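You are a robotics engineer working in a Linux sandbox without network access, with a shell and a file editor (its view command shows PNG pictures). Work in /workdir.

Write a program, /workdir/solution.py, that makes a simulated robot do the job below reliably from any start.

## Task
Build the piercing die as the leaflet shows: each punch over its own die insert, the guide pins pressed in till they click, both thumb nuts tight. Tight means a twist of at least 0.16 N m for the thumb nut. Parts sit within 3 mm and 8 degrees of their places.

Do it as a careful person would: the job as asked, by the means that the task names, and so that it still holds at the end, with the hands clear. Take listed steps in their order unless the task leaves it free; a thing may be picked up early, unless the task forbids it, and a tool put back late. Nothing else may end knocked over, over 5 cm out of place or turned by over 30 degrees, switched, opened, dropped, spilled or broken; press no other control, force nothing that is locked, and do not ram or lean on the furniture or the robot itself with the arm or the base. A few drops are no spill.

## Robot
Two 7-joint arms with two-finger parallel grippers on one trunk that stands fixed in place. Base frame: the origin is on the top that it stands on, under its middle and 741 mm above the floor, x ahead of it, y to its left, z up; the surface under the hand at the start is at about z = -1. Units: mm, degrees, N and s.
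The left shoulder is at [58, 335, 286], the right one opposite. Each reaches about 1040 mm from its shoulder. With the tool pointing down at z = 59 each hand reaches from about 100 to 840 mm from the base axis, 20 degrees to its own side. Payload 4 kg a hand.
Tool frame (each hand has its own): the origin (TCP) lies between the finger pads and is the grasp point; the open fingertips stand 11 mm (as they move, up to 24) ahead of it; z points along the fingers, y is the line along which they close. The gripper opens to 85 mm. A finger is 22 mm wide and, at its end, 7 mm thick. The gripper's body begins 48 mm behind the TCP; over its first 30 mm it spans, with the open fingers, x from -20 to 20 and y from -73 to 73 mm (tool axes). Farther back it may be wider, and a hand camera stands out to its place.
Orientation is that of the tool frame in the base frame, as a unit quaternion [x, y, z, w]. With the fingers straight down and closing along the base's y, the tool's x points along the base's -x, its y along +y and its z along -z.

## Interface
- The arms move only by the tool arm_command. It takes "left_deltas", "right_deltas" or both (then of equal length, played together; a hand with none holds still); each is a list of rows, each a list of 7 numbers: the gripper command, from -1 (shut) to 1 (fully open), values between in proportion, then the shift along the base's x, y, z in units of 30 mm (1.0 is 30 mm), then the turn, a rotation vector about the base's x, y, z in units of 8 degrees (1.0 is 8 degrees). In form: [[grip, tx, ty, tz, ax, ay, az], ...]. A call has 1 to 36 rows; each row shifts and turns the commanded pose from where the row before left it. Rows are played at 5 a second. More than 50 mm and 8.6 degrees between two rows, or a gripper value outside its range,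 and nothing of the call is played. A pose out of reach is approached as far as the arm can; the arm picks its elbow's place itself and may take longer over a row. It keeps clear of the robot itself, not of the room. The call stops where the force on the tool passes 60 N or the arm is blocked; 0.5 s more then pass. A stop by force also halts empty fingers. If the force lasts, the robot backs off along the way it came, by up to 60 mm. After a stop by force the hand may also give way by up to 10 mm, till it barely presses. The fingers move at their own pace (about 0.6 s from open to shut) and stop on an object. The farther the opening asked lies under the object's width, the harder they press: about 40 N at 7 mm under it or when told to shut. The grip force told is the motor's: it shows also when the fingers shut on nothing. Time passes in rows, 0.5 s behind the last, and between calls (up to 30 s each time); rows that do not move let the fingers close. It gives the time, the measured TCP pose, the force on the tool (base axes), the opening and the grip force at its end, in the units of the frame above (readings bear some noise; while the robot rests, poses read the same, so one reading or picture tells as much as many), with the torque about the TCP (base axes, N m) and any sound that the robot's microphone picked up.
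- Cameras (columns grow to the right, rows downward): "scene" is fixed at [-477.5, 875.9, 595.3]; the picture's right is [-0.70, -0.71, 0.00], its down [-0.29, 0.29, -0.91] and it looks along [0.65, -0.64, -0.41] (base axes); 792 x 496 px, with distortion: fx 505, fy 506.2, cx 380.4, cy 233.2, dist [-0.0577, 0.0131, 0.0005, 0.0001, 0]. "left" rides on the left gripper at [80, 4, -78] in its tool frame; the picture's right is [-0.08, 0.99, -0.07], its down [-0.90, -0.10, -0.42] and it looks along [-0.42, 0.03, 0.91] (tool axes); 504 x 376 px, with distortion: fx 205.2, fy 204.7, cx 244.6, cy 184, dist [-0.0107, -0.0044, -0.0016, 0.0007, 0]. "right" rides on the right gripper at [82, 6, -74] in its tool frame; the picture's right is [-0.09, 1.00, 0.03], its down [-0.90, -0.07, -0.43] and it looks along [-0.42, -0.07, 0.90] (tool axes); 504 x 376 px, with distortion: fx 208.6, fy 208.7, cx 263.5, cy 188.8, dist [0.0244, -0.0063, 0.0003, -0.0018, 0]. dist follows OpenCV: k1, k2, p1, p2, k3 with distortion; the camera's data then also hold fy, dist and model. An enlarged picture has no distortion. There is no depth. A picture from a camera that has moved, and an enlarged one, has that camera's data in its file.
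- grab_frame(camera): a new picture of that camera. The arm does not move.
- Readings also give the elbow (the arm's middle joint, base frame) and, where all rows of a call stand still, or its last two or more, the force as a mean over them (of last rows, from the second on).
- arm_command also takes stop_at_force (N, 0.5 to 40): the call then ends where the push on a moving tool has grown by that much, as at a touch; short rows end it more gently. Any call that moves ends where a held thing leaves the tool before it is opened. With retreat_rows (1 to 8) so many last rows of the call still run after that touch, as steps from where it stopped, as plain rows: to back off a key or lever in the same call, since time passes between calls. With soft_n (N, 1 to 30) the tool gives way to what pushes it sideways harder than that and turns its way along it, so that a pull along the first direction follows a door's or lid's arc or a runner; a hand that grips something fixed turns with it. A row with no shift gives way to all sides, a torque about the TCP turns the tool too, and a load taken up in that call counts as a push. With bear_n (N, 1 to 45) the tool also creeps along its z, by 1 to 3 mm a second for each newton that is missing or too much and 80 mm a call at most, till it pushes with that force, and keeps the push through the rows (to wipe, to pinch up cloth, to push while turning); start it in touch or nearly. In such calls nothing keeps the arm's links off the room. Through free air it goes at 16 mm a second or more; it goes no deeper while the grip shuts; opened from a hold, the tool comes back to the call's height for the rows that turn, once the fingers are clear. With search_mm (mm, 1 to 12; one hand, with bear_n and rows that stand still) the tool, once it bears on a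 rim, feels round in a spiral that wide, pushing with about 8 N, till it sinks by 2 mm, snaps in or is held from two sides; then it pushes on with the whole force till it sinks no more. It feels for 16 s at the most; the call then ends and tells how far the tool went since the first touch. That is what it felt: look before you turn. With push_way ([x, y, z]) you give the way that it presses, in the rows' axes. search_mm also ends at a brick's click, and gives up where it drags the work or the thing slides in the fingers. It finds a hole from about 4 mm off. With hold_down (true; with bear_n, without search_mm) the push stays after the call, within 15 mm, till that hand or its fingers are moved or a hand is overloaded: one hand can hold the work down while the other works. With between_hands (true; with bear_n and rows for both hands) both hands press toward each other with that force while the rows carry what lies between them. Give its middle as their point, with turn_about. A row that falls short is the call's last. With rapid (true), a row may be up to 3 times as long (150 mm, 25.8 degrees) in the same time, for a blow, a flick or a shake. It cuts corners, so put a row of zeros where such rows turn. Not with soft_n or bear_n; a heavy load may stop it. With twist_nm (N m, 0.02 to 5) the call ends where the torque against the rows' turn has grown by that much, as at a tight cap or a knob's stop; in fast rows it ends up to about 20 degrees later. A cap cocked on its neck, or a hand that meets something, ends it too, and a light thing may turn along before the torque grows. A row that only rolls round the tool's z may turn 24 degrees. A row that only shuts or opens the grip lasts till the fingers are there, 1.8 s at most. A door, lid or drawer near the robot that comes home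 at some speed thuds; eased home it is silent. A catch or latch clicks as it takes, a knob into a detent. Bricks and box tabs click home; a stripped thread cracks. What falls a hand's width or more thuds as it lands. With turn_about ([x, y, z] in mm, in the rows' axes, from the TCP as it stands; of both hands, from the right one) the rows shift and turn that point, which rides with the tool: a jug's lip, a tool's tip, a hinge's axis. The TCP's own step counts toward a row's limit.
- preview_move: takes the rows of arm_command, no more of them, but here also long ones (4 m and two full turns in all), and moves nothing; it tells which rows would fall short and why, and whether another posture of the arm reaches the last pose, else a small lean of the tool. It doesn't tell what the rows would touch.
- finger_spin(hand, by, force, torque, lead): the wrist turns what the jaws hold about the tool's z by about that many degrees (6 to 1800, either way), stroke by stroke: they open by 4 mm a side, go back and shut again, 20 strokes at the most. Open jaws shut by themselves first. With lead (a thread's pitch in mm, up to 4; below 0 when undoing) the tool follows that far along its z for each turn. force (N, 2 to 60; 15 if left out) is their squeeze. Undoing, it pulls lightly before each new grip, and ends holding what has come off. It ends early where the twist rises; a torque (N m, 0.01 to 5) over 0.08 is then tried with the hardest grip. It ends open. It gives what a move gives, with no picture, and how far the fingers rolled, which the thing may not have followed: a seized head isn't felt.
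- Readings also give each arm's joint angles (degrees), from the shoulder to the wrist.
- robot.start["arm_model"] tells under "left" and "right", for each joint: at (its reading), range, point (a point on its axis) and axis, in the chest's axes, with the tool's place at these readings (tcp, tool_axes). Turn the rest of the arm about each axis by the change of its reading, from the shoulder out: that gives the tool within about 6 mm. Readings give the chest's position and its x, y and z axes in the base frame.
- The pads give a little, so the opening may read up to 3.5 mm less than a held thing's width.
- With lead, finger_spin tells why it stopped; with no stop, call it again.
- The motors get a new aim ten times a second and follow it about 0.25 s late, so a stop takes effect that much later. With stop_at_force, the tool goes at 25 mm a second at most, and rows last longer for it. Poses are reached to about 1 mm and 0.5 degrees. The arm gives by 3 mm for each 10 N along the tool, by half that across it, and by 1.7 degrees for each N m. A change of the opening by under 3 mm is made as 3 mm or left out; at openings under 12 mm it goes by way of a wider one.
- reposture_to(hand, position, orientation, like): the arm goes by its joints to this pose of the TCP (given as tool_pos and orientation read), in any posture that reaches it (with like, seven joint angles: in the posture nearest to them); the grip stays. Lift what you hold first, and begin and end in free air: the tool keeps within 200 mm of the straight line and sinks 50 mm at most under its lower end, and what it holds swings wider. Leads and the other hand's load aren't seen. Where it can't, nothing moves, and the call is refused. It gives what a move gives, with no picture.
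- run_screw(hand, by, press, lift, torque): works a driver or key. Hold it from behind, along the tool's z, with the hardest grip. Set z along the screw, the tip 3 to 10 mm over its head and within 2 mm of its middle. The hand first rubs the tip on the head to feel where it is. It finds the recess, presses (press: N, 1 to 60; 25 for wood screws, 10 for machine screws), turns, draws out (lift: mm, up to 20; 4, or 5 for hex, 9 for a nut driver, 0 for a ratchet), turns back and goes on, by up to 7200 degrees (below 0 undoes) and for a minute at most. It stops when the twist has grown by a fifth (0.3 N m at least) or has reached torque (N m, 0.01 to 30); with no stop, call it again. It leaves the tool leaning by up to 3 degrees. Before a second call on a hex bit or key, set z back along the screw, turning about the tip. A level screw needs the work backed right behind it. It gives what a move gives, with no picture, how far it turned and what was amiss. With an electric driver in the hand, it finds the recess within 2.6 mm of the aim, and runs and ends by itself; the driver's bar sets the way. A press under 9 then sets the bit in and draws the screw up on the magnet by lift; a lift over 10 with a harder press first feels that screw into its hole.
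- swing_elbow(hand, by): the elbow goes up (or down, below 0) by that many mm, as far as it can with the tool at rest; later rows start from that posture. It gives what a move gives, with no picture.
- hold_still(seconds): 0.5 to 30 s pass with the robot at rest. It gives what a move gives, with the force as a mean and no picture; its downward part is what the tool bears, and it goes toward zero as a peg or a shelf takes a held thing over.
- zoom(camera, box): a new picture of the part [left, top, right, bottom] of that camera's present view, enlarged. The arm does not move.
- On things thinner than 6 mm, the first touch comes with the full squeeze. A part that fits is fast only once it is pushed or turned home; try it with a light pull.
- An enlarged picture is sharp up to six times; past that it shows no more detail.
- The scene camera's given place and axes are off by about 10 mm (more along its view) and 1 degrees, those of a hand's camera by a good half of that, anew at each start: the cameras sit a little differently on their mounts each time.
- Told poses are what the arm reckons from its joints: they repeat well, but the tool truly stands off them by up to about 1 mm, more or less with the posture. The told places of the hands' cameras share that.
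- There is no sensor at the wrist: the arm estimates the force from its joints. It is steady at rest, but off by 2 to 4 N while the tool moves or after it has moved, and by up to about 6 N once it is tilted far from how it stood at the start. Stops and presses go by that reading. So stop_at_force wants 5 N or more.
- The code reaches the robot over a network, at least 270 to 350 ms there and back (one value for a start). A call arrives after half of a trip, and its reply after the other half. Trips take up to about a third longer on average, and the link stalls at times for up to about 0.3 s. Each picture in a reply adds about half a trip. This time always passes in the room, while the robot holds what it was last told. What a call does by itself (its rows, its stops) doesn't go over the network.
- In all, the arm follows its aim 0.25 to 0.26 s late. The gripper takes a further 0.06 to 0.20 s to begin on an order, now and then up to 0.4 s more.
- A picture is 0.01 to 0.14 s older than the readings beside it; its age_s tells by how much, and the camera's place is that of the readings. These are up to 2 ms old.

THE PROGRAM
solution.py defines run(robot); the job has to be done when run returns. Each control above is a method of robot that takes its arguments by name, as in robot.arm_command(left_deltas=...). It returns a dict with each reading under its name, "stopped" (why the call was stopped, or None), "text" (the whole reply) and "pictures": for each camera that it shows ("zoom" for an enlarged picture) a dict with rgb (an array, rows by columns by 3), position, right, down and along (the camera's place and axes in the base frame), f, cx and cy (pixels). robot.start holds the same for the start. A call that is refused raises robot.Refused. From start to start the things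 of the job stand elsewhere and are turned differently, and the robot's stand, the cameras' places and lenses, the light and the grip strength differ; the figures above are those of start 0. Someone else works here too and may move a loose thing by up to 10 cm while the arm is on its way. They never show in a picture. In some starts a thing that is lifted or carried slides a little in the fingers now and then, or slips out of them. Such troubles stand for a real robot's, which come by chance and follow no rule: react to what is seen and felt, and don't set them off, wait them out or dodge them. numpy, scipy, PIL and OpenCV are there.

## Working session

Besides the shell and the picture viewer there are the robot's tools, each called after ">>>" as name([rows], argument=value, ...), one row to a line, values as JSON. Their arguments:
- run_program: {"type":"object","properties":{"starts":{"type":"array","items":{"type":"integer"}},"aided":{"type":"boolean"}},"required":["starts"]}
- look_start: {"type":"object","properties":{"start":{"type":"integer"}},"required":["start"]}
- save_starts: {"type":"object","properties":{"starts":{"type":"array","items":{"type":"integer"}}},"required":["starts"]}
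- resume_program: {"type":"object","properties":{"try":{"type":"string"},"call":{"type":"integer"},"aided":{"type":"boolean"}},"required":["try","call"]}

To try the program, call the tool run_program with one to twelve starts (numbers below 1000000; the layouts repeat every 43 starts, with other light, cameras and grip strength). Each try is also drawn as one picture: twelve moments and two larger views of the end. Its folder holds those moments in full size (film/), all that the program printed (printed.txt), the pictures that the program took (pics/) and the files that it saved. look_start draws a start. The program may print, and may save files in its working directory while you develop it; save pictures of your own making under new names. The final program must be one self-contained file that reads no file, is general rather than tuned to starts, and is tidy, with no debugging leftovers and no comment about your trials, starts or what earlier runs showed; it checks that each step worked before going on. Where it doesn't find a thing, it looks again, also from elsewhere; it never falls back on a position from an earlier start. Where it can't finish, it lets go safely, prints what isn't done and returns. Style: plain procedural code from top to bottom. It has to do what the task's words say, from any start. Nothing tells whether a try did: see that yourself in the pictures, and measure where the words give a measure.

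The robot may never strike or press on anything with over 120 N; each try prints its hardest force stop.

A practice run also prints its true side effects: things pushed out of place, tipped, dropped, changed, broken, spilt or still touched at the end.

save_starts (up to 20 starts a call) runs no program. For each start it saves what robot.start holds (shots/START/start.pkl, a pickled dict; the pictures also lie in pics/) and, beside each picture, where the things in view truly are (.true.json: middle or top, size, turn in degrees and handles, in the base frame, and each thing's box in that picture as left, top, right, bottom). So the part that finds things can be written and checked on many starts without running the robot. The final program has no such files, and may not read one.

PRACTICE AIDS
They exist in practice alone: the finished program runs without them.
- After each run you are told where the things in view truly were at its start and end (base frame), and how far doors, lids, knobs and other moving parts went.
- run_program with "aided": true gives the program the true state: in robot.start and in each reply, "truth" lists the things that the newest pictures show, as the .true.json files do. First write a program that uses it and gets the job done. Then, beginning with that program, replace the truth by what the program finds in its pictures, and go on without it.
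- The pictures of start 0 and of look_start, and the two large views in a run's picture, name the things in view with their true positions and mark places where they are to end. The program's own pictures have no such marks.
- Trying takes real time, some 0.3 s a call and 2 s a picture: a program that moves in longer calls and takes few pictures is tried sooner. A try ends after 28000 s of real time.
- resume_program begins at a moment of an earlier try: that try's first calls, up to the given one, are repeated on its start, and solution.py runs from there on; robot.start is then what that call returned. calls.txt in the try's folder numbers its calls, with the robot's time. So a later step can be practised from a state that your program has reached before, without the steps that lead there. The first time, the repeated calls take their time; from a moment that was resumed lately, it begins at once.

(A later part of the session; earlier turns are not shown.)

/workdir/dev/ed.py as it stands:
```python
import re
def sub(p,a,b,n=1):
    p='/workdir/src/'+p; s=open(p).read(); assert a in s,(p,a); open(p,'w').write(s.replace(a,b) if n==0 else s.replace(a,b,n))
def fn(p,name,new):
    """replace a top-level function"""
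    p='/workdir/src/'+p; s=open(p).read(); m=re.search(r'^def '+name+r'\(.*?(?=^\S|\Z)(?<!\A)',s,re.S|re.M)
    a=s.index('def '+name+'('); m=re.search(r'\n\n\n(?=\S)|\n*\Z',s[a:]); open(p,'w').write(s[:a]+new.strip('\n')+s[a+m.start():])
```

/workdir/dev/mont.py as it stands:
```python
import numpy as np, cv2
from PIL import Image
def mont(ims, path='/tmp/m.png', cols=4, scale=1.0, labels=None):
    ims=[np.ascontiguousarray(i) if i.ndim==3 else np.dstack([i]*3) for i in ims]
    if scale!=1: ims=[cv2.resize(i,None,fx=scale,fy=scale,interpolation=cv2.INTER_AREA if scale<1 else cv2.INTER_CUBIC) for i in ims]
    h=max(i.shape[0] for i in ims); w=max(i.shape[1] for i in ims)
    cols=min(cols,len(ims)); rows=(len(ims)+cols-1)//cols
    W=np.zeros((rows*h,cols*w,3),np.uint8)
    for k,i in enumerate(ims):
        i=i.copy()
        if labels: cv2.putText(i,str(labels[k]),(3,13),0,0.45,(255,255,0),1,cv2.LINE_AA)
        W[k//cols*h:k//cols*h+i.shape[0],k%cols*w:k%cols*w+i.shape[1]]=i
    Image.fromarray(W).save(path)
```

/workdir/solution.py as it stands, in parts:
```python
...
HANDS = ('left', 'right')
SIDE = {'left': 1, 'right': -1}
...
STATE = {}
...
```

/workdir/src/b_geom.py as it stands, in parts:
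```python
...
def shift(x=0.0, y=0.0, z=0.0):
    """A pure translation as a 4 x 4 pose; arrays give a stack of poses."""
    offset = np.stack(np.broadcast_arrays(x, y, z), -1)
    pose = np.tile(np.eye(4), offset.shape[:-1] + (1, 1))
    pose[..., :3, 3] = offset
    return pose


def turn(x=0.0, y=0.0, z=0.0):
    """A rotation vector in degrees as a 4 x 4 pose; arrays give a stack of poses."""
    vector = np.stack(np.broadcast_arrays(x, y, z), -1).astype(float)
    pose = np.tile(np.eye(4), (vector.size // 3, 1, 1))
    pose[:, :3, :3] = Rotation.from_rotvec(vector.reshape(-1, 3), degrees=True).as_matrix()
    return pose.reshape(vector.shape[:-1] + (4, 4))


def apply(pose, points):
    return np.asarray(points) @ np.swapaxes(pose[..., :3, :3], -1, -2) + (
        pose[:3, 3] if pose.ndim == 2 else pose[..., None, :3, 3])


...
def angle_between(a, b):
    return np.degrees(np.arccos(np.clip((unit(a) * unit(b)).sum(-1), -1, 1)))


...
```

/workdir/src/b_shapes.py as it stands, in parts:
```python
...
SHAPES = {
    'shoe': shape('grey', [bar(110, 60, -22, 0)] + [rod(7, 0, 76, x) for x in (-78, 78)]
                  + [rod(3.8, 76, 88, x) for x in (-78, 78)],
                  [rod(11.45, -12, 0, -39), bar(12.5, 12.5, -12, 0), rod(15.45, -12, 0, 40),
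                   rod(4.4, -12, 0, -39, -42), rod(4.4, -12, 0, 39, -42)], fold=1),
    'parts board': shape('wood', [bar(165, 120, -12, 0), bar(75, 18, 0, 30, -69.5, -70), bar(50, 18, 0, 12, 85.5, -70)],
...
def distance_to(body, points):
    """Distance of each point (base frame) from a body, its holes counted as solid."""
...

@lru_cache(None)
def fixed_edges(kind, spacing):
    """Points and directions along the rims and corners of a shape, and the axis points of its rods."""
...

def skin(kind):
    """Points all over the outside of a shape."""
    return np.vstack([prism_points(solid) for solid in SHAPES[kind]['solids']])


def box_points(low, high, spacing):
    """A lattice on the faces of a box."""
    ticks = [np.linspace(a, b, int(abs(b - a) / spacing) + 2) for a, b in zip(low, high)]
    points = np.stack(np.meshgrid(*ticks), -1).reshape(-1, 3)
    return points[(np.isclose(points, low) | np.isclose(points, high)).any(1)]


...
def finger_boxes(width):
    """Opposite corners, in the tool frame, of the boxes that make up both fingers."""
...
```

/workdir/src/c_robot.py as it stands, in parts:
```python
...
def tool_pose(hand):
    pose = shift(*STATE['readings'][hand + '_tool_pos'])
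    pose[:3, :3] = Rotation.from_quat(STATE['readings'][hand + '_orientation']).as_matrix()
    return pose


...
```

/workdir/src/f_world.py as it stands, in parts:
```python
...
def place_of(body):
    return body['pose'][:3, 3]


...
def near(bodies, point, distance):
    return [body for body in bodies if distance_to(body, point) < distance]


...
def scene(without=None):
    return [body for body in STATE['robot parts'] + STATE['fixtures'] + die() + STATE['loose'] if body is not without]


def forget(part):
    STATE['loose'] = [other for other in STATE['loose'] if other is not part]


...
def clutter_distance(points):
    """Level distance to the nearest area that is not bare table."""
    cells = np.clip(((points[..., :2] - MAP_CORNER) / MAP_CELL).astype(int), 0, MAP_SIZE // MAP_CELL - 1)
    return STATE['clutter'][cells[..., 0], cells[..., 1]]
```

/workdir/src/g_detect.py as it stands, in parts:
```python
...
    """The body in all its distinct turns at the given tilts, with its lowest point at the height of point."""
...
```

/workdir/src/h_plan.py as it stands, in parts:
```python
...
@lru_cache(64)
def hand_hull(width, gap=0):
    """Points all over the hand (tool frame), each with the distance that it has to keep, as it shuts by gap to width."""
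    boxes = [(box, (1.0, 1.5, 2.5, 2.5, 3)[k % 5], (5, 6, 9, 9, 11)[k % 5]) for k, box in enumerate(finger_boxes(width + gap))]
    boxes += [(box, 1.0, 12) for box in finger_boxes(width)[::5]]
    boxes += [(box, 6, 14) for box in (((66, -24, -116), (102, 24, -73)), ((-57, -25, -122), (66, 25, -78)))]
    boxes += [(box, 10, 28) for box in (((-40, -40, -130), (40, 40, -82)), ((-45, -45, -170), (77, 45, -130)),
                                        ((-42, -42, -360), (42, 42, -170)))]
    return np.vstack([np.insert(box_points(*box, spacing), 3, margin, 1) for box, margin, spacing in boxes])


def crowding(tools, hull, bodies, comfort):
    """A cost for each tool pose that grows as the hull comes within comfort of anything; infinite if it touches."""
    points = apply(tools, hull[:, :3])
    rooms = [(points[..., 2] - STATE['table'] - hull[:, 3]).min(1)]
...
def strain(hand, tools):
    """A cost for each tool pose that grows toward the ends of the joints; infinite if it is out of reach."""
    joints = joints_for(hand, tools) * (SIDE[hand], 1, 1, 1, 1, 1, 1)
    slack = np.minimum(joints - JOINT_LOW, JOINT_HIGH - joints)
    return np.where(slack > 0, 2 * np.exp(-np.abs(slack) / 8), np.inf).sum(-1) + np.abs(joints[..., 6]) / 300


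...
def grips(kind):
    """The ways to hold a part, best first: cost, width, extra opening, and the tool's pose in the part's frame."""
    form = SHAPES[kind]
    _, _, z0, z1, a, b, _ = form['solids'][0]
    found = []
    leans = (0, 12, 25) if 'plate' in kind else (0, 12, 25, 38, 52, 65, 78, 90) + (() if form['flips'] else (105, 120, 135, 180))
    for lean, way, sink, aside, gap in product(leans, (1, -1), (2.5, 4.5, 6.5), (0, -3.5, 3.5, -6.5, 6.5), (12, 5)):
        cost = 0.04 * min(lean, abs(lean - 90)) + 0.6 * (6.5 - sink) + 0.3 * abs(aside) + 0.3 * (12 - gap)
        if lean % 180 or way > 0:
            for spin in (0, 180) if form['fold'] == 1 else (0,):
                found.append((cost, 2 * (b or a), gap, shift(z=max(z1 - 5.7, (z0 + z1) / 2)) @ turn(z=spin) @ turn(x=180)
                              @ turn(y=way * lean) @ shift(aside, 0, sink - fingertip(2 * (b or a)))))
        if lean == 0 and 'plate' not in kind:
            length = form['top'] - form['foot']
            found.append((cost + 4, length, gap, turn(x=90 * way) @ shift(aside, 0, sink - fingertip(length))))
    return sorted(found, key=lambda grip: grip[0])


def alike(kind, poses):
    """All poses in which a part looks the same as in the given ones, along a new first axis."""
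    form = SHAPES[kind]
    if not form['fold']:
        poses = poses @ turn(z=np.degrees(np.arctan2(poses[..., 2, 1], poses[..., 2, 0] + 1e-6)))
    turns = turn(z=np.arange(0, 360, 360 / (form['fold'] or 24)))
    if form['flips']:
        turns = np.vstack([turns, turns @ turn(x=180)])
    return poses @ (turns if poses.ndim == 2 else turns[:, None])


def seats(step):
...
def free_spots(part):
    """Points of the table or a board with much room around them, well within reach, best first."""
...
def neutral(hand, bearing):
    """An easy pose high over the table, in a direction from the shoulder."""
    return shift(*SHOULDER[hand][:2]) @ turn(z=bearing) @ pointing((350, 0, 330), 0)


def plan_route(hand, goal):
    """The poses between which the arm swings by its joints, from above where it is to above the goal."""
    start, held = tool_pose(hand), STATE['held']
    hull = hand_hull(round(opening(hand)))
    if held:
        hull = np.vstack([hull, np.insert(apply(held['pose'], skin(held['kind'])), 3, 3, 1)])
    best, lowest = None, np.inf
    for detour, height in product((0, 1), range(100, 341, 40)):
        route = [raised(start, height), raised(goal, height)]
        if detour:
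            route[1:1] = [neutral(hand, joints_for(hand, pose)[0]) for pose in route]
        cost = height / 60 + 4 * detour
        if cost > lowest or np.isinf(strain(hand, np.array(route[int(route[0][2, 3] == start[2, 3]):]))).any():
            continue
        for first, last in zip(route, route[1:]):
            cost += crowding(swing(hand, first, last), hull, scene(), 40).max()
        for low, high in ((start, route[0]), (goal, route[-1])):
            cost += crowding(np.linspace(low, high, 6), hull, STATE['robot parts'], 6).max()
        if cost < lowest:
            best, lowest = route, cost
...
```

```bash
    return best or [start, neutral(hand, joints_for(hand, start)[0]), neutral(hand, joints_for(hand, goal)[0]), goal]
E
cat > i_move.py <<'E'


# ---------------------------------------------------------------- getting about and looking

def is_at(hand, pose):
    return np.abs(step_between(tool_pose(hand), pose)).max() < 3


def travel(hand, goal):
    """Takes the tool through free air to the goal; the other arm first gets out of the way."""
    if STATE['busy'] not in (hand, None):
        park()
    STATE['busy'] = hand
    if np.abs(step_between(tool_pose(hand), goal) * (1, 1, 0, 1, 1, 1)).max() > 8:
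        first, *others = plan_route(hand, goal)
        if not is_at(hand, first):
            follow(hand, [first])
        for pose in others:
            try:
                reposture(hand, pose)
            except STATE['robot'].Refused:
                follow(hand, swing(hand, tool_pose(hand), pose)[1:])
            if not is_at(hand, pose):
                return False
    if not is_at(hand, goal):
        follow(hand, [goal], stride=25)
    return is_at(hand, goal)


def park():
    hand = STATE['busy']
    if hand and not any(travel(hand, neutral(hand, 60 * SIDE[hand])) for _ in range(3)):
        raise RuntimeError(f'the {hand} arm could not get out of the way')
    STATE['busy'] = None


def zoomed(hand, box, fingers=False):
    return make_view(hand, call('zoom', camera=hand, box=box)['pictures']['zoom'], opening(hand), fingers)


def look(hand, points, margin, fingers=False):
    """An enlarged view that holds the points and a margin (mm) around them."""
    camera = STATE['cameras'][hand]
    points = np.reshape(points, (-1, 1, 3)) + margin * np.vstack([np.eye(3), -np.eye(3)])
    pixels = np.clip(project(dict(camera, pose=tool_pose(hand) @ camera['mount']), points.reshape(-1, 3)), 0, (504, 376))
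    half = np.maximum(np.ptp(pixels, axis=0) / 2, (42, 32))
    middle = np.clip((pixels.min(0) + pixels.max(0)) / 2, half, (504, 376) - half)
    return zoomed(hand, np.round(np.r_[middle - half, middle + half]).astype(int).tolist(), fingers)


def scan(x, y, height=400, hands=HANDS):
    """Views of the table (one, or none if no hand gets there) from about over a point."""
    options = []
    for hand, ahead, tilt in product(hands, (0, 60, -60, 120), (0, 12)):
        headings = np.arange(-90, 91, 15)
        tools = shift(x + ahead, y, STATE['table'] + height) @ turn(z=headings) @ pointing((0, 0, 0), 0, tilt) @ shift(-80, 0, 78)
        costs = strain(hand, tools) + np.abs(headings) / 90 + abs(ahead) / 40 - tilt / 20 + 2 * (y * SIDE[hand] < 0)
        options += [(cost, hand, tool) for cost, tool in zip(costs, tools) if np.isfinite(cost)]
    for _, hand, tool in sorted(options, key=lambda option: option[0]):
        if crowding(tool[None], hand_hull(85), scene(), 40)[0] < 1:
            return [stitch([zoomed(hand, box) for box in SCAN_BOXES])] if travel(hand, tool) else []
    return []


# ---------------------------------------------------------------- getting to know the workplace

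def heading_of(pose):
    return np.degrees(np.arctan2(pose[1, 0], pose[0, 0]))


def find_fixture(kind, views, centre, reach, yaws, lifts=(0,), lean=0):
    """The best fit of a large thing, looked for around a centre."""
    views = sorted(views, key=lambda view: abs(place_of(view)[1] - centre[1]))[:6]
    guesses = [dict(kind=kind, pose=shift(*centre) @ turn(z=yaw) @ turn(y=-lean)) for yaw in yaws]
    slack = (30, 30, 5, 1, 5, 20) if lean else (30, 30, 5, 0.01, 0.01, 20)
    fits = [fit(guess, views, (8, 6, 4, 3, 2, 1.5), slack=slack) for guess in search(guesses, views, reach, 6, lifts)[:3]]
    return max(fits, key=lambda body: body['match'] * body['length'])


def find_shoe(hand):
    """Finds the shoe roughly, with a camera that is not calibrated yet, and the leaflet behind it."""
    views, best = [], dict(match=0)
    for x, y in product((350, 250), (150, -100, 330, -250)):
        for view in scan(x, y, hands=[hand]):
            views.append(view)
            shoe = find_fixture('shoe', [view], (310, y, 20), (150, 200), range(0, 360, 5), (-18, 0, 18))
            best = max(best, dict(shoe, match=shoe['match'] * min(1, shoe['length'] / 1100)), key=lambda b: b['match'])
        if best['match'] > 0.55 and len(views) > 1:
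            STATE.update(shoe=best, table=place_of(best)[2] - 22)
            STATE['fixtures'] = find_leaflet(views)
            return
    raise RuntimeError('the die shoe was not found')


def find_leaflet(views):
    centre = (520, place_of(STATE['shoe'])[1], STATE['table'] + 7)
    leaflet = find_fixture('leaflet', views, centre, (110, 180), np.arange(-20, 21, 2.5), lean=60)
    foot = shift(*place_of(leaflet)[:2], STATE['table']) @ turn(z=heading_of(leaflet['pose']))
    return [leaflet, dict(kind='leaflet foot', pose=foot)]


def calibration_poses(hand):
    """Five poses from which the shoe is seen, turned against each other as far as is comfortable."""
    tools = np.array([pointing(place_of(STATE['shoe']), heading, tilt) @ shift(-20, 0, -180)
                      for heading in range(0, 360, 15) for tilt in (-15, 0, 15, 28)])
    costs = strain(hand, tools) + crowding(tools, hand_hull(85), scene(), 60)
    chosen = [costs.argmin()]
    while len(chosen) < 5:
        differences = (tools[:, None] - tools[chosen])[..., :3, :3] * (1, 1, 3)
        chosen.append((3 * np.linalg.norm(differences, axis=(2, 3)).min(1) - costs).argmax())
    return sorted(tools[chosen], key=lambda tool: joints_for(hand, tool)[6])


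def calibrate(hand):
    """Finds how the hand's camera really sits, from views of the shoe and of the finger pads."""
    shoe, views, fits = STATE['shoe'], [], []
    for tool in calibration_poses(hand):
        travel(hand, tool)
        views.append(look(hand, apply(shoe['pose'], skin('shoe')), 35))
        for half_turn in (0, 180):
            guesses = [dict(shoe, pose=shoe['pose'] @ turn(z=half_turn + yaw)) for yaw in (-3, 0, 3)]
            guess = search(guesses, views[-1:], (44, 44), 4, np.arange(-32, 33, 8))[0]
            fits.append(fit(guess, views[-1:], (6, 4, 3, 2, 1.5, 1), slack=(20, 20, 20, 2, 2, 5)))
    shoes = max(fits[::2], fits[1::2], key=lambda shoes: sum(body['match'] for body in shoes))
    good = [k for k, body in enumerate(shoes) if body['match'] > 0.75 * max(other['match'] for other in shoes)]
    views, shoes = [views[k] for k in good], [shoes[k] for k in good]
    adjust_camera(hand, views, shoes, [], (1.5, 1, 1))
    pad_views = []
    for width in (85, 24):
        set_grip(hand, width)
        pad_views.append(look(hand, apply(tool_pose(hand), pad_edges(width)[0]), 8, fingers=True))
    pose, match = adjust_camera(hand, views, shoes, pad_views, (2, 1.5, 1, 0.7, 0.5))
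    top = apply(pose, [[(x, y, 0) for x in range(-100, 101, 20) for y in (-50, -28, 28, 50)]])
    pixels = np.vstack([sample(view, top)[0] for view in views])
    STATE['cameras'][hand]['grey'] = np.median(brightness(pixels[pixels[:, 3] == 255]), 0)
    STATE.update(shoe=dict(shoe, pose=shift(*pose[:3, 3]) @ turn(z=heading_of(pose))), table=pose[2, 3] - 22)
    return len(views) > 2 and match > 0.3


def survey(hands=HANDS, xs=(210, 430), first=540):
    """Views of the whole table, or of the side of one hand."""
    rows = [y for y in place_of(STATE['shoe'])[1] + np.arange(first, -600, -215) if HANDS[int(y < 0)] in hands]
    return [view for k, y in enumerate(rows) for x in xs[::(-1) ** k] for view in scan(x, y, hands=hands)]


def missing_kinds():
    return list((Counter(kind for kind, _, _ in STEPS) - Counter(part['kind'] for part in STATE['loose'] + STATE['built'])).elements())


def find_all_parts(views):
    y = place_of(STATE['shoe'])[1]
    return find_parts(views, missing_kinds(), (20, y - 720), (680, y + 660))


def explore():
    """Calibrates both cameras and finds the shoe, the boards, the leaflet and the parts."""
    for hand in HANDS:
        follow(hand, [raised(tool_pose(hand), 330)])
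    for hand in sorted(HANDS, key=lambda hand: -SIDE[hand] * tool_pose(hand)[1, 3]):
        STATE['busy'] = hand
        park()
    find_shoe('left')
    views = []
    for hand in HANDS:
        if not calibrate(hand):
            find_shoe(hand)
            if not calibrate(hand):
                raise RuntimeError(f'the {hand} camera could not be calibrated')
        views += survey([hand])
    y, z = place_of(STATE['shoe'])[1], STATE['table'] + 12
    STATE['fixtures'] = [find_fixture(kind, views, (370, y + offset, z), (150, 180), range(-30, 31, 3))
                         for kind, offset in (('parts board', 350), ('plate board', -350))] + find_leaflet(views)
    map_clutter(views)
    STATE['leads'] = find_all_parts(views)
E
cat > j_task.py <<'E'


# ---------------------------------------------------------------- handling one part

def drop_stale(views):
    """Forgets the loose parts that the views no longer show where they were."""
    for part in list(STATE['loose']):
        forget(part)
        seen = refine(part, views, near(scene(), place_of(part), 70))
        if seen['length'] < 150 or seen['match'] > 0.45:
            STATE['loose'].append(part)


def seek(kind):
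    """Looks for a missing part: closely where there are leads, then over the whole table, twice over."""
    for xs, first in (((210, 430), 540), ((150, 330, 500), 640), ((), 0)):
        for x, y, _ in STATE['leads'][:3]:
            if kind in missing_kinds():
                views = [view for dx, dy in ((60, 70), (-40, 0), (60, -70)) for view in scan(x + dx, y + dy, 320)]
                drop_stale(views)
                locate_shoe(views)
                find_parts(views, missing_kinds(), (max(x - 180, -30), y - 220), (x + 180, y + 220))
        STATE['leads'] = []
        if kind not in missing_kinds() or not xs:
            break
        views = survey(xs=xs, first=first)
        drop_stale(views)
        locate_shoe(views)
        STATE['leads'] = find_all_parts(views)


def locate_shoe(views, hiding=()):
    """Brings the shoe's place up to date; tells whether the views show it."""
    shoe, slack = STATE['shoe'], (5, 5, 1, 0.01, 0.01, 3)
    seen = fit(shoe, views, (3, 2, 1.5, 1, 0.7), die()[1:] + list(hiding), slack)
    if seen['length'] > 300 and seen['match'] < 0.45:
        guesses = [dict(shoe, pose=shoe['pose'] @ turn(z=yaw)) for yaw in range(-45, 46, 3)]
        for guess in search(guesses, views[:4], (120, 120), 4)[:2]:
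            riders = [moved(guess['pose'], part) for part in STATE['built']]
            other = fit(guess, views, (5, 3, 2, 1.5, 1, 0.7), riders + list(hiding), slack)
            seen = max(seen, other, key=lambda body: body['match'])
    if seen['length'] < 300 or seen['match'] < 0.35:
        return False
    STATE['shoe'] = seen
    return True


def recheck(part, views):
    """Brings a loose part's pose up to date; one that is gone is forgotten, and leaves a lead."""
    others = near(scene(part), place_of(part), 70)
    seen = refine(part, views, others, (2.5, 1.5, 1, 0.6, 0.4))
    if seen['match'] < 0.5:
        guess = search([part], views[:1], (12, 12), 1)[0]
        seen = max(seen, refine(guess, views, others, (1.5, 1, 0.6, 0.4)), key=lambda body: body['match'])
    if seen['match'] > 0.35:
        part.update(seen)
        return True
    forget(part)
    STATE['leads'].insert(0, place_of(part))
    return False


def holding(hand):
    return bool(STATE['held']) and abs(opening(hand) - STATE['held']['width']) < 5


def let_go(hand):
    """Opens a little and draws straight up."""
    set_grip(hand, min(85, opening(hand) + 8))
    follow(hand, [shift(z=12) @ tool_pose(hand), shift(z=HOVER) @ tool_pose(hand)], stride=20)
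    STATE['held'] = None


def pick_up(part, goals, goal_costs, square_on=False):
    """Takes hold of a part so that it can go to one of the goals. Returns the plan for that, or None."""
    views = []
    for _ in range(4):
        plan = plan_move(part, goals, goal_costs, square_on=square_on)
        if not plan:
            return None
        hand, above = plan['hand'], shift(z=HOVER) @ plan['pick']
        if views and np.abs(step_between(tool_pose(hand), above)).max() < 8:
            break
        if not travel(hand, above):
            return None
        set_grip(hand, min(85, plan['width'] + 30))
        views = [look(hand, apply(part['pose'], skin(part['kind'])), 14)]
        if not recheck(part, views):
            return None
    else:
        return None
    STATE['grip'][hand] = plan['width'] + plan['gap']
    follow(hand, [shift(z=22) @ plan['pick']], stride=10, rest=1)
    settle(hand, shift(z=22) @ plan['pick'], 0.3)
    follow(hand, [plan['pick']], stride=4, stop_at_force=8)
    before = part['pose']
    views.append(look(hand, apply(part['pose'], skin(part['kind'])), 8))
    if not recheck(part, views) or not is_at(hand, plan['pick']):
        follow(hand, [above], stride=20)
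        return None
    source = part['pose'] @ np.linalg.inv(before) @ plan['pick'] @ np.linalg.inv(plan['grip'])
    settle(hand, shift(*(source @ plan['grip'] - plan['pick'])[:3, 3] * (1, 1, 0)) @ plan['pick'], 0.4)
    set_grip(hand, 0)
    slip = step_between(np.linalg.inv(plan['grip']), np.linalg.inv(tool_pose(hand)) @ source) * (1, 0, 1, 0, 1, 0)
    STATE['held'] = dict(kind=part['kind'], width=plan['width'], pose=nudged(np.linalg.inv(plan['grip']), slip))
    forget(part)
    STATE['leads'] = [place_of(part)]
    if not holding(hand):
        let_go(hand)
        return None
    follow(hand, [shift(z=10) @ tool_pose(hand), shift(z=HOVER) @ tool_pose(hand)], stride=20)
    return plan


def in_hand(hand):
    return moved(tool_pose(hand), STATE['held'])


def check_grip(hand):
    """Looks how the part sits between the fingers, where it may have slid. Tells whether it is still there."""
    if not holding(hand):
        return False
    held = STATE['held']
    view = moved(np.linalg.inv(tool_pose(hand)), look(hand, apply(in_hand(hand)['pose'], skin(held['kind'])), 10))
    firm = fit(held, [view], (0.6, 0.4, 0.4), slack=(0.5, 0.3, 0.05, 0.05, 0.5, 0.3))
    starts = [nudged(held['pose'], np.array([x, 0, z, 0, 0, 0])) for x, z in ((0, 0), (-4, 0), (4, 0), (0, 5))]
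    slid = max((fit(dict(held, pose=pose), [view], (4, 3, 2, 1.5, 1, 0.6, 0.4), slack=(8, 0.3, 8, 0.05, 20, 0.3))
                for pose in starts), key=lambda body: body['match'])
    STATE['held'] = slid if slid['match'] > firm['match'] + 0.1 else firm
    return holding(hand)


def tool_to_put(target):
    """The tool pose that brings the held part to the target."""
    return target @ np.linalg.inv(STATE['held']['pose'])


def lose(hand):
    """Notes that the part has left the fingers."""
    STATE['leads'].insert(0, place_of(in_hand(hand)))
    let_go(hand)


def put_down(hand, target):
    """Sets the held part down at a resting pose."""
    if not (travel(hand, shift(z=HOVER) @ tool_to_put(target)) and check_grip(hand)) and not holding(hand):
        return lose(hand)
    travel(hand, shift(z=15) @ tool_to_put(target))
    follow(hand, [shift(z=-2) @ tool_to_put(target)], stride=2, stop_at_force=6)
    STATE['loose'].append(in_hand(hand))
    return let_go(hand)


def set_aside(part, step=None):
    """Moves a part to a free spot; tells whether there was a way to try."""
    goals = plan_set_down(part, step)
    plan = goals is not None and pick_up(part, goals, [0])
    if plan:
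        put_down(plan['hand'], plan['target'])
    return goals is not None


# ---------------------------------------------------------------- building

def look_at_shoe(hand):
    view = look(hand, apply(STATE['shoe']['pose'], skin('shoe')), 20)
    return locate_shoe([view], [in_hand(hand)] if STATE['held'] else [])


def height_over(hand, target):
    return place_of(in_hand(hand))[2] - (STATE['shoe']['pose'] @ target)[2, 3]


def line_up(hand, target, lift):
    """Brings the held part straight over its target (shoe frame), by sight."""
    for extra in (25, 6, 6, 6):
        goal = shift(z=lift + extra) @ tool_to_put(STATE['shoe']['pose'] @ target)
        if not (travel(hand, goal) and check_grip(hand) and look_at_shoe(hand)):
            return False
        goal = shift(z=lift + extra) @ tool_to_put(STATE['shoe']['pose'] @ target)
        if extra < 10 and is_at(hand, goal):
            settle(hand, shift(z=-2) @ goal)
            return True
    return False


def lower(hand, target, lift):
    """Lowers the held part until it is at its target, feeling for the way in where it is held up."""
    for attempt in range(4):
        left = height_over(hand, target)
        if left < 2 or not holding(hand):
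            break
        if attempt % 2:
            play(hand, [np.zeros(6)] * 2, bear_n=12, search_mm=2.5, push_way=[0, 0, -1])
        else:
            slow = min(left + 1, 18)
            steps = [-slow / 9] * 9 + [(slow - left - 1) / 14] * 14 * (left + 1 > slow)
            play(hand, np.outer(steps, np.eye(6)[2]), stop_at_force=9)
    return holding(hand) and height_over(hand, target) < max(2, lift - 4 if STATE['held']['kind'] == 'guide pin' else 0)


def seen_in_place(hand, step):
    """The part of a step as it is seen on or over its place (shoe frame), or None."""
    kind, place, entry = step
    look_at_shoe(hand)
    part = dict(kind=kind, pose=STATE['shoe']['pose'] @ shift(*place))
    views = [look(hand, apply(part['pose'], skin(kind)), 12)]
    lifts = np.arange(0, min(entry - place[2] - SHAPES[kind]['foot'], 24) + 1, 3)
    fits = [fit(moved(shift(z=lift), part), views, (1.5, 1, 0.6, 0.4), die(), (0.05, 0.05, 3, 0.5, 0.5, 0.5))
            for lift in lifts]
    best = max(fits, key=lambda body: body['match'])
    return moved(np.linalg.inv(STATE['shoe']['pose']), best) if best['match'] > 0.4 else None


def press_pin(hand, step, force):
    """Presses on a pin's head with the shut fingers; tells whether it clicked."""
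    top = apply(STATE['shoe']['pose'], step[1]) + SHAPES['guide pin']['top'] * UP
    tools = np.array([pointing(top + fingertip(0) * UP, heading) for heading in range(0, 360, 15)])
    options = [(best[0] + (other != hand), other, tools[best[1]]) for other in HANDS
               if (best := roomiest(other, tools, np.zeros(len(tools)), hand_hull(0), scene(), 25))]
    if not options:
        raise RuntimeError('no hand gets at the guide pin to press it')
    _, hand, tool = min(options, key=lambda option: option[0])
    tool = np.linalg.inv(STATE['shoe']['pose']) @ tool
    travel(hand, shift(z=HOVER) @ STATE['shoe']['pose'] @ tool)
    set_grip(hand, 0)
    look_at_shoe(hand)
    tool = STATE['shoe']['pose'] @ tool
    follow(hand, [shift(z=14) @ tool], stride=15)
    settle(hand, shift(z=14) @ tool, 0.4)
    replies = [follow(hand, [shift(z=-1) @ tool], stride=2, stop_at_force=7)]
    replies.append(play(hand, [np.zeros(6)] * 12, bear_n=force))
    follow(hand, [shift(z=HOVER) @ tool], stride=20)
    set_grip(hand, 40)
    return any('click' in reply['text'] for reply in replies)


def screw_on(hand, target):
    """Sets the held nut on its stud and turns it tight."""
    follow(hand, [shift(z=-10) @ tool_pose(hand)], stride=1.2, stop_at_force=6)
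    for _ in range(4):
        reply = call('finger_spin', hand=hand, by=1800, lead=NUT_LEAD, torque=NUT_TORQUE)
        if reply['stopped']:
            break
    return True


def fit_part(part, step):
    """One try at putting a loose part in its place; tells whether it is there now."""
    kind, place, entry = step
    plan = pick_up(part, *seats(step), square_on=kind == 'thumb nut')
    if not plan:
        return False
    hand, target = plan['hand'], np.linalg.inv(STATE['shoe']['pose']) @ plan['target']
    lift = entry - SHAPES[kind]['foot'] - target[2, 3]
    for _ in range(3):
        if line_up(hand, target, lift) and (screw_on(hand, target) if kind == 'thumb nut' else lower(hand, target, lift)):
            break
        if not holding(hand):
            lose(hand)
            return False
        follow(hand, [shift(z=max(0, lift + 10 - height_over(hand, target))) @ tool_pose(hand)], stride=5)
    else:
        put_down(hand, plan['pick'] @ np.linalg.inv(plan['grip']))
        return False
    lose(hand)
    seen = seen_in_place(hand, step)
    for force in (35, 45, 45) if kind == 'guide pin' else ():
        if seen:
            clicked = press_pin(hand, step, force)
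            seen = seen_in_place(STATE['busy'], step)
            if clicked:
                break
    if seen and abs(place_of(seen)[2] - place[2]) > 1.5:
        STATE['loose'].append(moved(STATE['shoe']['pose'], seen))
        return False
    return bool(seen)


def do_step(step):
    """Keeps at one step of the leaflet until its part is in place."""
    kind = step[0]
    for _ in range(10):
        if kind in missing_kinds():
            seek(kind)
        parts = [part for part in STATE['loose'] if part['kind'] == kind]
        if not parts:
            raise RuntimeError(f'no {kind} was found')
        part = min(parts, key=lambda part: distance_to(STATE['shoe'], place_of(part)))
        if plan_move(part, *seats(step), square_on=kind == 'thumb nut'):
            if fit_part(part, step):
                STATE['built'].append(dict(kind=kind, pose=shift(*step[1])))
                return
        elif not set_aside(part, step):
            neighbours = sorted(near(STATE['loose'], place_of(part), 60), key=lambda other: distance_to(other, place_of(part)))
            if not any(set_aside(other) for other in neighbours[1:]):
                raise RuntimeError(f'the {kind} cannot be gripped where it is')
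    raise RuntimeError(f'the {kind} would not go into its place')


def run(robot):
    STATE.update(robot=robot, readings=dict(robot.start), grip=dict.fromkeys(HANDS, 85), cameras={}, busy=None, held=None,
                 table=0.0, shoe=None, fixtures=[], loose=[], built=[], leads=[],
                 clutter=np.full(MAP_SIZE // MAP_CELL, np.inf))
    STATE['robot parts'] = [dict(kind='post', pose=shift())]
    for hand in HANDS:
        picture = robot.start['pictures'][hand]
        told = np.linalg.inv(tool_pose(hand)) @ camera_pose(picture)
        STATE['cameras'][hand] = dict(told=told, mount=told, scale=1.0, f=picture['f'], centre=(picture['cx'], picture['cy']))
        STATE['robot parts'].append(dict(kind='arm base', pose=shift(*SHOULDER[hand][:2])))
    try:
        explore()
        for step in STEPS:
            do_step(step)
        park()
        print('The die is built.')
    except (RuntimeError, robot.Refused) as trouble:
        print(f'Stopped: {trouble}. Not fitted:', ', '.join(kind for kind, _, _ in STEPS[len(STATE['built']):]))
E
cd ../dev; python - <<'E'
from ed import *
sub('a_head.py',"from functools","from collections import Counter\nfrom functools")
fn('g_detect.py','resting','''
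def resting(kind, point, tilts, coarse=False):
    """The body in all its distinct turns at the given tilts, with its lowest point at the height of point."""
    form = SHAPES[kind]
    step, roll_step = (45, 45) if coarse else (240 / form['extent'], 240 / form['solids'][0][4])
    rolls = 360 / form['fold'] * fractions(360 / form['fold'], roll_step) if form['fold'] else [0]
    poses = []
    for tilt in tilts:
        if tilt % 180 == 0 and (tilt == 0 or not form['flips']):
            poses += list(turn(z=rolls) @ turn(y=tilt))
        elif 'plate' not in kind and (tilt <= 90 or not form['flips']):
            span = 180 if tilt == 90 and form['flips'] else 360
            poses += list(turn(z=span * fractions(span, step if tilt == 90 else 1.6 * step)) @ turn(y=tilt))
    return [dict(kind=kind, pose=shift(*point - apply(pose, skin(kind))[:, 2].min() * UP) @ pose) for pose in poses]
''')
E
(python t7.py 0 1 2 3 7 9 > /tmp/a.txt 2>&1 &  python t7.py 11 12 14 15 18 19 > /tmp/b.txt 2>&1; wait); grep -h == /tmp/a.txt /tmp/b.txt
cat > t10.py <<'E'
from lib import *
def settool(h,T): STATE['readings'][h+'_tool_pos']=T[:3,3]; STATE['readings'][h+'_orientation']=Rotation.from_matrix(T[:3,:3]).as_quat(); STATE['readings'][h+'_gripper_width']=30
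def desc(p):
    g=p['grip']; return '%s c%.0f b%.0f/%.0f g%d'%(p['hand'][0],p['cost'],angle_between(p['pick'][:3,2],-UP),angle_between((p['target']@g)[:3,2],-UP),p['gap'])
if __name__=='__main__':
  for s in [int(a) for a in sys.argv[1:]]:
    STATE.update(pickle.load(open(f'world{s}.pkl','rb'))); STATE['readings']={}
    for h in HANDS: settool(h,neutral(h,60*SIDE[h]))
    out=[]; t0=time.time()
    for step in STEPS:
        P=[p for p in STATE['loose'] if p['kind']==step[0]]
        if P:
            t=time.time(); p=plan_move(P[0],*seats(step),square_on='nut' in step[0])
            if p: d=desc(p)+' r%.0f'%(p['target'][2,3]-STATE['shoe']['pose'][2,3]-step[1][2])
            else:
                g=plan_set_down(P[0],step); d='NONE at %s'%place_of(P[0]).round() if g is None else 'via %s %d'%(g[0,:3,3].round(),angle_between(g[0,:3,2],UP))
            if not p or p['cost']>9 or time.time()-t>3: out.append('%s %s %.0fs'%(step[0],d,time.time()-t))
            forget(P[0])
        STATE['built'].append(dict(kind=step[0],pose=shift(*step[1])))
    print(s,round(time.time()-t0),'s:',' | '.join(out),flush=True)
E
(timeout 280 python t10.py 0 1 2 3 7 9 > /tmp/a.txt 2>&1 &  timeout 280 python t10.py 11 12 14 15 18 19 > /tmp/b.txt 2>&1; wait); cat /tmp/a.txt /tmp/b.txt
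```

```text
== 0 19 found 21 s []
== 1 19 found 14 s []
== 2 19 found 15 s []
== 3 19 found 15 s []
== 7 19 found 11 s []
== 9 19 found 12 s []
== 11 19 found 15 s []
== 12 19 found 15 s []
== 14 19 found 14 s []
== 15 19 found 19 s []
== 18 19 found 14 s []
== 19 19 found 15 s []
0 49 s: small insert l c11 b25/25 g12 r6 2s | square insert l c12 b25/25 g12 r6 1s | large insert l c16 b25/25 g12 r6 1s | guide pin via [240.  40.   7.] 89 11s | guide pin NONE at [461. 505.  17.] 19s | spacer l c9 b38/38 g12 r0 1s | spacer l c9 b38/38 g12 r-0 1s | small punch l c9 b52/52 g12 r6 1s | collar l c14 b12/12 g12 r3 1s | collar l c15 b25/25 g12 r3 1s | thumb nut via [180.  20.   6.] 0 8s
1 34 s: small insert r c11 b12/12 g12 r6 1s | guide pin l c20 b52/38 g12 r6 1s | guide pin via [420.   0.   2.] 89 13s | spacer r c10 b38/38 g12 r-0 1s | spacer r c13 b10/38 g12 r3 1s | spring r c14 b52/38 g5 r-0 1s | collar l c11 b11/12 g12 r3 1s | thumb nut via [420.   0.   2.] 0 4s | thumb nut via [420.   0.   2.] 0 5s
2 106 s: guide pin via [ 200. -300.    8.] 0 39s | guide pin via [ 200. -300.    8.] 0 42s | spacer l c9 b38/38 g12 r-0 2s | spacer l c9 b38/38 g12 r0 3s | large punch via [180. 100.   5.] 89 14s | collar l c13 b12/12 g12 r3 1s | collar l c16 b25/25 g12 r3 1s
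3 31 s: small insert r c12 b25/25 g12 r6 1s | guide pin r c18 b52/38 g12 r6 1s | guide pin via [380.  80.   1.] 89 13s | spacer r c11 b17/52 g12 r0 1s | spacer l c9 b38/38 g12 r-0 2s | collar r c15 b25/25 g12 r3 1s | collar l c17 b38/38 g12 r3 1s | thumb nut via [380.  80.   0.] 0 6s
11 63 s: guide pin via [440.  40.   2.] 89 22s | guide pin via [440.  40.   3.] 89 23s | spacer l c10 b38/38 g12 r0 2s | spacer l c9 b38/38 g12 r-0 2s | collar l c9 b0/0 g12 r0 1s | collar l c10 b0/0 g12 r-0 1s | thumb nut via [180. 100.   2.] 0 5s
12 52 s: square insert l c11 b12/12 g12 r6 1s | large insert l c11 b12/12 g12 r6 2s | guide pin via [420.   0.  -0.] 89 33s | guide pin r c22 b52/38 g12 r6 1s | spacer r c10 b25/25 g12 r-0 2s | spacer l c10 b38/38 g12 r0 3s | collar r c16 b38/38 g12 r3 0s | thumb nut via [180.   0.  -0.] 0 6s
14 72 s: guide pin via [400.  80.   2.] 89 44s | guide pin l c23 b52/38 g12 r6 1s | spacer r c17 b12/12 g12 r12 2s | spacer l c9 b38/38 g12 r-0 3s | spring via [180.   0.   8.] 89 8s | collar r c14 b25/25 g12 r3 1s | collar l c16 b38/38 g12 r3 1s | thumb nut via [180.   0.   2.] 0 6s
15 35 s: small insert r c9 b12/12 g12 r6 1s | guide pin l c21 b38/52 g12 r-0 1s | guide pin via [400.   0.   8.] 0 14s | spacer l c9 b38/38 g12 r-0 3s | spacer r c10 b38/38 g12 r0 5s | large punch l c20 b35/52 g12 r15 1s | collar r c13 b25/25 g12 r3 1s | collar r c14 b25/25 g12 r3 1s | thumb nut via [180.   0.   2.] 0 5s
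18 37 s: small insert r c11 b12/12 g12 r6 2s | guide pin r c22 b52/38 g12 r6 1s | guide pin via [180. -60.   5.] 89 10s | spacer via [180. -60.  10.] 89 8s | spacer l c11 b38/38 g12 r0 1s | small punch l c9 b25/25 g12 r9 2s | collar l c10 b0/0 g12 r-0 1s | collar l c13 b12/12 g12 r3 1s | thumb nut via [180. -60.   4.] 0 7s
```

```bash
cd /workdir/dev; python - <<'E'
from ed import *
fn('h_plan.py','hand_hull','''
def hand_hull(width, gap=0):
    """Points all over the hand (tool frame) as it shuts by gap to width, each with the distance that it has to keep.

    The corners of the pads come first.
    """
    boxes = [(box, 0.9, 100) for box in finger_boxes(width)[::5]]
    boxes += zip(finger_boxes(width + gap), (0.9, 1.5, 2.5, 2.5, 3) * 2, (5, 6, 9, 9, 11) * 2)
    boxes += [(box, 5, 14) for box in (((66, -24, -116), (102, 24, -73)), ((-57, -25, -122), (66, 25, -78)))]
    boxes += [(box, 10, 28) for box in (((-40, -40, -130), (40, 40, -82)), ((-45, -45, -170), (77, 45, -130)),
                                        ((-42, -42, -360), (42, 42, -170)))]
    return np.vstack([np.insert(box_points(*box, spacing), 3, margin, 1) for box, margin, spacing in boxes])
''')
fn('h_plan.py','crowding','''
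def boxed(bodies):
    """The bodies, each with the middle and the half sizes of a box around it."""
    skins = [apply(body['pose'], skin(body['kind'])) for body in bodies]
    return [(body, (points.max(0) + points.min(0)) / 2, np.ptp(points, axis=0) / 2) for body, points in zip(bodies, skins)]


def crowding(tools, hull, obstacles, comfort=0.3):
    """A cost for each tool pose that grows as the hull comes close to anything; infinite if it touches."""
    x, y, z = np.moveaxis(tools[:, :3, :3] @ hull[:, :3].T + tools[:, :3, 3:], 1, 0)
    margin = hull[:, 3]
    rooms, heed = [((z - STATE['table'] - margin) / (margin + comfort)).min(1)], 2 * margin + comfort
    lowest = z - heed
    for body, middle, half in obstacles:
        i, j = np.nonzero(lowest < middle[2] + half[2])
        close = np.maximum(np.abs(x[i, j] - middle[0]) - half[0], np.abs(y[i, j] - middle[1]) - half[1]) < heed[j]
        if close.any():
            i, j = i[close], j[close]
            distances = distance_to(body, np.c_[x[i, j], y[i, j], z[i, j]]) - 3 * (body['kind'] == 'leaflet')
            rooms.append(np.ones(len(tools)))
            np.minimum.at(rooms[-1], i, (distances - margin[j]) / (margin[j] + comfort))
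    low = z < STATE['table'] + CLUTTER_HEIGHT
    low[low] = clutter_distance(np.c_[x[low], y[low]]) == 0
    return np.where(np.array(rooms) > 0, 5 * np.maximum(0, 1 - np.array(rooms)) ** 2, np.inf).sum(0) + 4 * low.any(1)
''')
fn('h_plan.py','roomiest','''
def roomiest(hand, tools, costs, hull, obstacles):
    """Cost and index of the best of the tool poses to be come at from above; the cost is infinite if none will do."""
    costs = np.where((tools[:, 2, 2] < -0.45) & (np.abs(tools[:, 2, 1]) < 0.2), costs, np.inf)
    if (usable := np.isfinite(costs)).any():
        costs[usable] += np.where(np.isfinite(crowding(tools[usable], hull[:16], obstacles)), 0, np.inf)
    if (usable := np.isfinite(costs)).any():
        costs[usable] += (1, 0.5) @ strain(hand, shift(z=[[0], [90]]) @ tools[usable])
    best = np.inf, 0
    for batch in np.array_split(np.argsort(costs), 1 + len(costs) // 6):
        total = costs[batch]
        for lift in (0, HOVER):
            batch, total = batch[total < best[0] - 0.2], total[total < best[0] - 0.2]
            if len(batch):
                total = total + crowding(shift(z=lift) @ tools[batch], hull, obstacles)
        if len(batch):
            best = min(best, (total.min(), batch[total.argmin()]))
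    return best
''')
sub('h_plan.py',"cost = 0.04 * min(lean, abs(lean - 90)) + 0.6 * (6.5 - sink) + 0.3 * abs(aside) + 0.3 * (12 - gap)","cost = 0.09 * min(lean, abs(lean - 90)) + 0.3 * (6.5 - sink) + 0.3 * abs(aside) + 0.3 * (12 - gap)")
fn('h_plan.py','seats','''
def access(part, poses, costs):
    """A function that tells, for a grip and a hand, the cost and the pose of the best of these poses of the part."""
    kind = part['kind']
    obstacles = boxed(near(scene(part), poses[0, :3, 3], 150) + STATE['robot parts'])
    poses = alike(kind, poses)
    costs, poses = np.tile(costs, len(poses)), poses.reshape(-1, 4, 4)

    @lru_cache(None)
    def best_for(number, hand):
        _, width, gap, grip = grips(kind)[number]
        turned = np.linalg.norm((poses @ grip - tool_pose(hand))[:, :3, :3], axis=(1, 2))
        cost, index = roomiest(hand, poses @ grip, costs + np.minimum(1, 4 * turned), hand_hull(width, gap), obstacles)
        return cost, poses[index]
    return best_for


def access_here(part):
    return access(part, part['pose'][None], [0])


def access_to_seat(part, step):
    """A part may be let go somewhat over its place once it is guided, but the higher, the more it costs."""
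    kind, place, entry = step
    guided = entry - place[2] - SHAPES[kind]['foot']
    rises = np.zeros(1) if kind == 'thumb nut' else np.arange(0, min(19, guided - 3.5), 3)
    best_for = access(part, STATE['shoe']['pose'] @ shift(*place) @ shift(z=rises), 12 * rises / guided)

    def square_on(number, hand):
        grip = grips(kind)[number][3]
        return best_for(number, hand) if np.allclose([*grip[:2, 3], grip[2, 2]], (0, 0, -1)) else (np.inf, None)
    return square_on if kind == 'thumb nut' else best_for
''')
fn('h_plan.py','plan_move','''
def plan_move(kind, source, target):
    """The cheapest way to take a part from a source to a target (as given by access) in one grip, or None."""
    best, lowest = None, 60
    for (number, (cost, width, gap, grip)), hand in product(enumerate(grips(kind)), HANDS):
        if cost + 1.5 < lowest and cost + target(number, hand)[0] < lowest:
            total = cost + target(number, hand)[0] + source(number, hand)[0]
            if total < lowest:
                lowest = total
                best = dict(cost=total, hand=hand, width=width, gap=gap, grip=grip, source=source(number, hand)[1],
                            target=target(number, hand)[1])
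    return best
''')
fn('h_plan.py','alike','''
def alike(kind, poses):
    """All poses in which a part looks the same as in the given ones, along a new first axis."""
    form = SHAPES[kind]
    if not form['fold']:
        poses = poses @ turn(z=np.degrees(np.arctan2(poses[:, 2, 1], poses[:, 2, 0] + 0.01)))
    turns = turn(z=np.arange(0, 360, 360 / (form['fold'] or 24)))
    if form['flips']:
        turns = np.vstack([turns, turns @ turn(x=180)])
    return poses @ turns[:, None]
''')
fn('h_plan.py','plan_set_down','''
def access_to_spot(part, seat=None):
    """Access to a free spot to which a part can be moved, turned so that it can best go on to its seat; or None."""
    kind, source, best, lowest = part['kind'], access_here(part), None, np.inf
    for spot in free_spots(part):
        poses, costs = np.array([body['pose'] for body in resting(kind, spot + 0.5 * UP, (0, 90), coarse=True)]), []
        for pose in poses:
            onward = seat and plan_move(kind, access(part, pose[None], [0]), seat)
            may_topple = pose[2, 2] > 0.5 and ('punch' in kind or 'pin' in kind)
            costs.append(12 * may_topple + (onward['cost'] if onward else 35 * bool(seat)))
        target = access(part, poses, costs)
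        plan = plan_move(kind, source, target)
        if plan and plan['cost'] < lowest:
            best, lowest = target, plan['cost']
        if lowest < 35:
            break
    return best
''')
sub('h_plan.py',"    best, lowest = None, np.inf\n    for detour","    obstacles, best, lowest = boxed(scene()), None, np.inf\n    for detour")
sub('h_plan.py',"hull, scene(), 40)","hull, obstacles, 30)")
sub('h_plan.py',"hull, STATE['robot parts'], 6)","hull, boxed(STATE['robot parts']))")
sub('i_move.py',"hand_hull(85), scene(), 40)","hand_hull(85), boxed(scene()), 30)")
sub('i_move.py',"hand_hull(85), scene(), 60)","hand_hull(85), boxed(scene()), 50)")
sub('b_shapes.py',"def skin(kind)","@lru_cache(None)\ndef skin(kind)")
E
cat > t10.py <<'E'
from lib import *
def settool(h,T): STATE['readings'][h+'_tool_pos']=T[:3,3]; STATE['readings'][h+'_orientation']=Rotation.from_matrix(T[:3,:3]).as_quat(); STATE['readings'][h+'_gripper_width']=30
def desc(p):
    g=p['grip']; return '%s c%.0f b%.0f/%.0f g%d'%(p['hand'][0],p['cost'],angle_between((p['source']@g)[:3,2],-UP),angle_between((p['target']@g)[:3,2],-UP),p['gap'])
if __name__=='__main__':
  for s in [int(a) for a in sys.argv[1:]]:
    STATE.update(pickle.load(open(f'world{s}.pkl','rb'))); STATE['readings']={}
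    for h in HANDS: settool(h,neutral(h,60*SIDE[h]))
    out=[]; t0=time.time()
    for step in STEPS:
        P=[p for p in STATE['loose'] if p['kind']==step[0]]
        if P:
            t=time.time(); seat=access_to_seat(P[0],step); p=plan_move(step[0],access_here(P[0]),seat)
            if p: d=desc(p)+' r%.0f'%(p['target'][2,3]-STATE['shoe']['pose'][2,3]-step[1][2])
            else:
                g=access_to_spot(P[0],seat); q=g and plan_move(step[0],access_here(P[0]),g); d='NONE at %s'%place_of(P[0]).round() if g is None else 'via %s %d %s'%(q['target'][:2,3].round(),angle_between(q['target'][:3,2],UP),desc(q))
            if not p or p['cost']>7 or time.time()-t>3: out.append('%s %s %.0fs'%(step[0],d,time.time()-t))
            forget(P[0])
        STATE['built'].append(dict(kind=step[0],pose=shift(*step[1])))
    print(s,round(time.time()-t0),'s:',' | '.join(out),flush=True)
E
(timeout 280 python t10.py 0 1 2 3 7 9 > /tmp/a.txt 2>&1 &  timeout 280 python t10.py 11 12 14 15 18 19 > /tmp/b.txt 2>&1; wait); cat /tmp/a.txt /tmp/b.txt
```

```text
0 48 s: small insert l c10 b12/12 g12 r3 2s | square insert l c12 b25/25 g12 r3 1s | large insert l c12 b12/12 g12 r3 2s | guide pin via [240.  40.] 89 l c25 b0/0 g12 6s | guide pin NONE at [461. 505.  17.] 16s | small punch l c9 b52/52 g12 r9 2s | large punch l c7 b25/25 g12 r3 2s | collar l c8 b12/12 g12 r0 2s | collar l c10 b25/25 g12 r-0 3s | thumb nut via [180.  20.] 0 l c11 b25/25 g12 6s
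1 39 s: small insert r c9 b0/0 g12 r-0 1s | guide pin l c19 b52/38 g12 r6 2s | guide pin via [420.   0.] 89 r c21 b0/0 g12 6s | spacer r c7 b25/25 g12 r-0 4s | spacer r c9 b10/38 g12 r3 6s | spring r c12 b38/52 g12 r-0 2s | thumb nut via [420.   0.] 0 r c8 b12/12 g12 5s | thumb nut via [420.   0.] 0 r c9 b25/25 g12 6s
2 28 s: guide pin via [180. 100.] 89 l c28 b12/12 g12 6s | guide pin via [180. 100.] 89 l c30 b25/25 g12 6s | small punch l c7 b25/25 g12 r3 1s | large punch r c20 b34/52 g12 r15 3s | collar l c10 b25/25 g12 r0 3s
3 35 s: small insert r c11 b25/25 g12 r3 2s | guide pin r c18 b52/38 g12 r6 2s | guide pin via [380.  80.] 89 l c23 b12/12 g12 7s | spacer l c7 b38/0 g12 r18 5s | spacer l c6 b25/25 g12 r-0 3s | collar r c9 b25/25 g12 r0 2s | collar l c11 b25/25 g12 r-0 3s | thumb nut via [380.  80.] 0 l c10 b25/25 g12 7s
7 36 s: small insert l c13 b38/38 g12 r3 2s | square insert l c12 b12/12 g5 r3 1s | large insert l c9 b12/12 g12 r3 1s | guide pin via [ 200. -260.] 89 l c26 b0/0 g12 5s | guide pin via [ 200. -260.] 89 l c25 b0/0 g12 5s | spacer l c6 b25/25 g12 r0 4s | spacer l c6 b25/25 g12 r-0 3s | collar NONE at [90. -7.  2.] 12s
9 31 s: small insert l c8 b12/12 g12 r3 1s | square insert l c11 b25/25 g12 r3 1s | guide pin via [180. -20.] 89 l c25 b12/12 g12 6s | guide pin l c18 b52/38 g12 r6 2s | spacer l c6 b25/25 g12 r-0 4s | spacer r c6 b0/0 g12 r18 6s | collar l c8 b12/12 g12 r0 2s | thumb nut via [180. -20.] 0 l c11 b24/25 g12 6s
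11 40 s: guide pin via [440.  40.] 89 l c22 b0/0 g12 10s | guide pin via [440.  40.] 89 l c23 b0/0 g12 10s | spacer r c7 b0/0 g12 r18 5s | spacer r c6 b0/0 g12 r18 4s | thumb nut via [180. 100.] 0 r c14 b16/38 g12 5s
12 32 s: square insert l c12 b12/12 g12 r6 1s | large insert l c11 b12/12 g12 r3 1s | guide pin via [300.   0.] 89 l c31 b4/30 g12 10s | guide pin r c21 b52/38 g12 r6 2s | spacer r c6 b25/25 g12 r-0 5s | collar r c11 b38/38 g12 r0 2s | thumb nut via [180.   0.] 0 r c9 b43/0 g12 5s
14 47 s: guide pin via [280.  60.] 89 l c27 b15/15 g12 10s | guide pin l c22 b52/38 g12 r6 2s | spacer r c8 b0/0 g12 r18 9s | spring via [180.   0.] 90 r c15 b0/30 g12 8s | collar r c9 b25/25 g12 r0 3s | collar l c11 b38/38 g12 r-0 3s | thumb nut via [180.   0.] 0 r c13 b38/38 g12 6s
15 28 s: small insert r c9 b12/12 g12 r3 1s | guide pin l c18 b38/52 g12 r-0 2s | guide pin via [400.   0.] 89 r c22 b0/0 g12 7s | large punch l c16 b35/52 g12 r18 3s | collar r c8 b12/12 g12 r-0 2s | collar r c9 b25/25 g12 r0 2s | thumb nut via [180.   0.] 0 r c9 b12/12 g12 5s
18 39 s: small insert r c10 b12/12 g12 r3 2s | large insert l c8 b12/12 g12 r3 1s | guide pin r c22 b52/38 g12 r6 2s | guide pin via [180. -60.] 89 l c25 b0/0 g12 6s | spacer via [180. -60.] 90 r c16 b30/30 g12 11s | spacer l c9 b38/38 g12 r0 5s | small punch r c8 b12/12 g12 r3 2s | square punch l c7 b25/25 g12 r3 1s | collar l c7 b12/12 g12 r0 2s | thumb nut via [180. -60.] 0 l c10 b12/12 g12 5s
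19 33 s: square insert l c11 b25/25 g12 r3 1s | large insert l c8 b0/0 g12 r-0 1s | guide pin via [240.  20.] 89 l c24 b0/0 g12 6s | guide pin via [240.  20.] 89 l c24 b0/0 g12 6s | spacer l c6 b25/25 g12 r0 4s | spring l c7 b27/52 g12 r-0 2s | collar l c9 b12/12 g12 r0 3s | collar l c8 b25/25 g12 r-0 2s | thumb nut via [180.   0.] 0 r c13 b25/25 g12 5s
```

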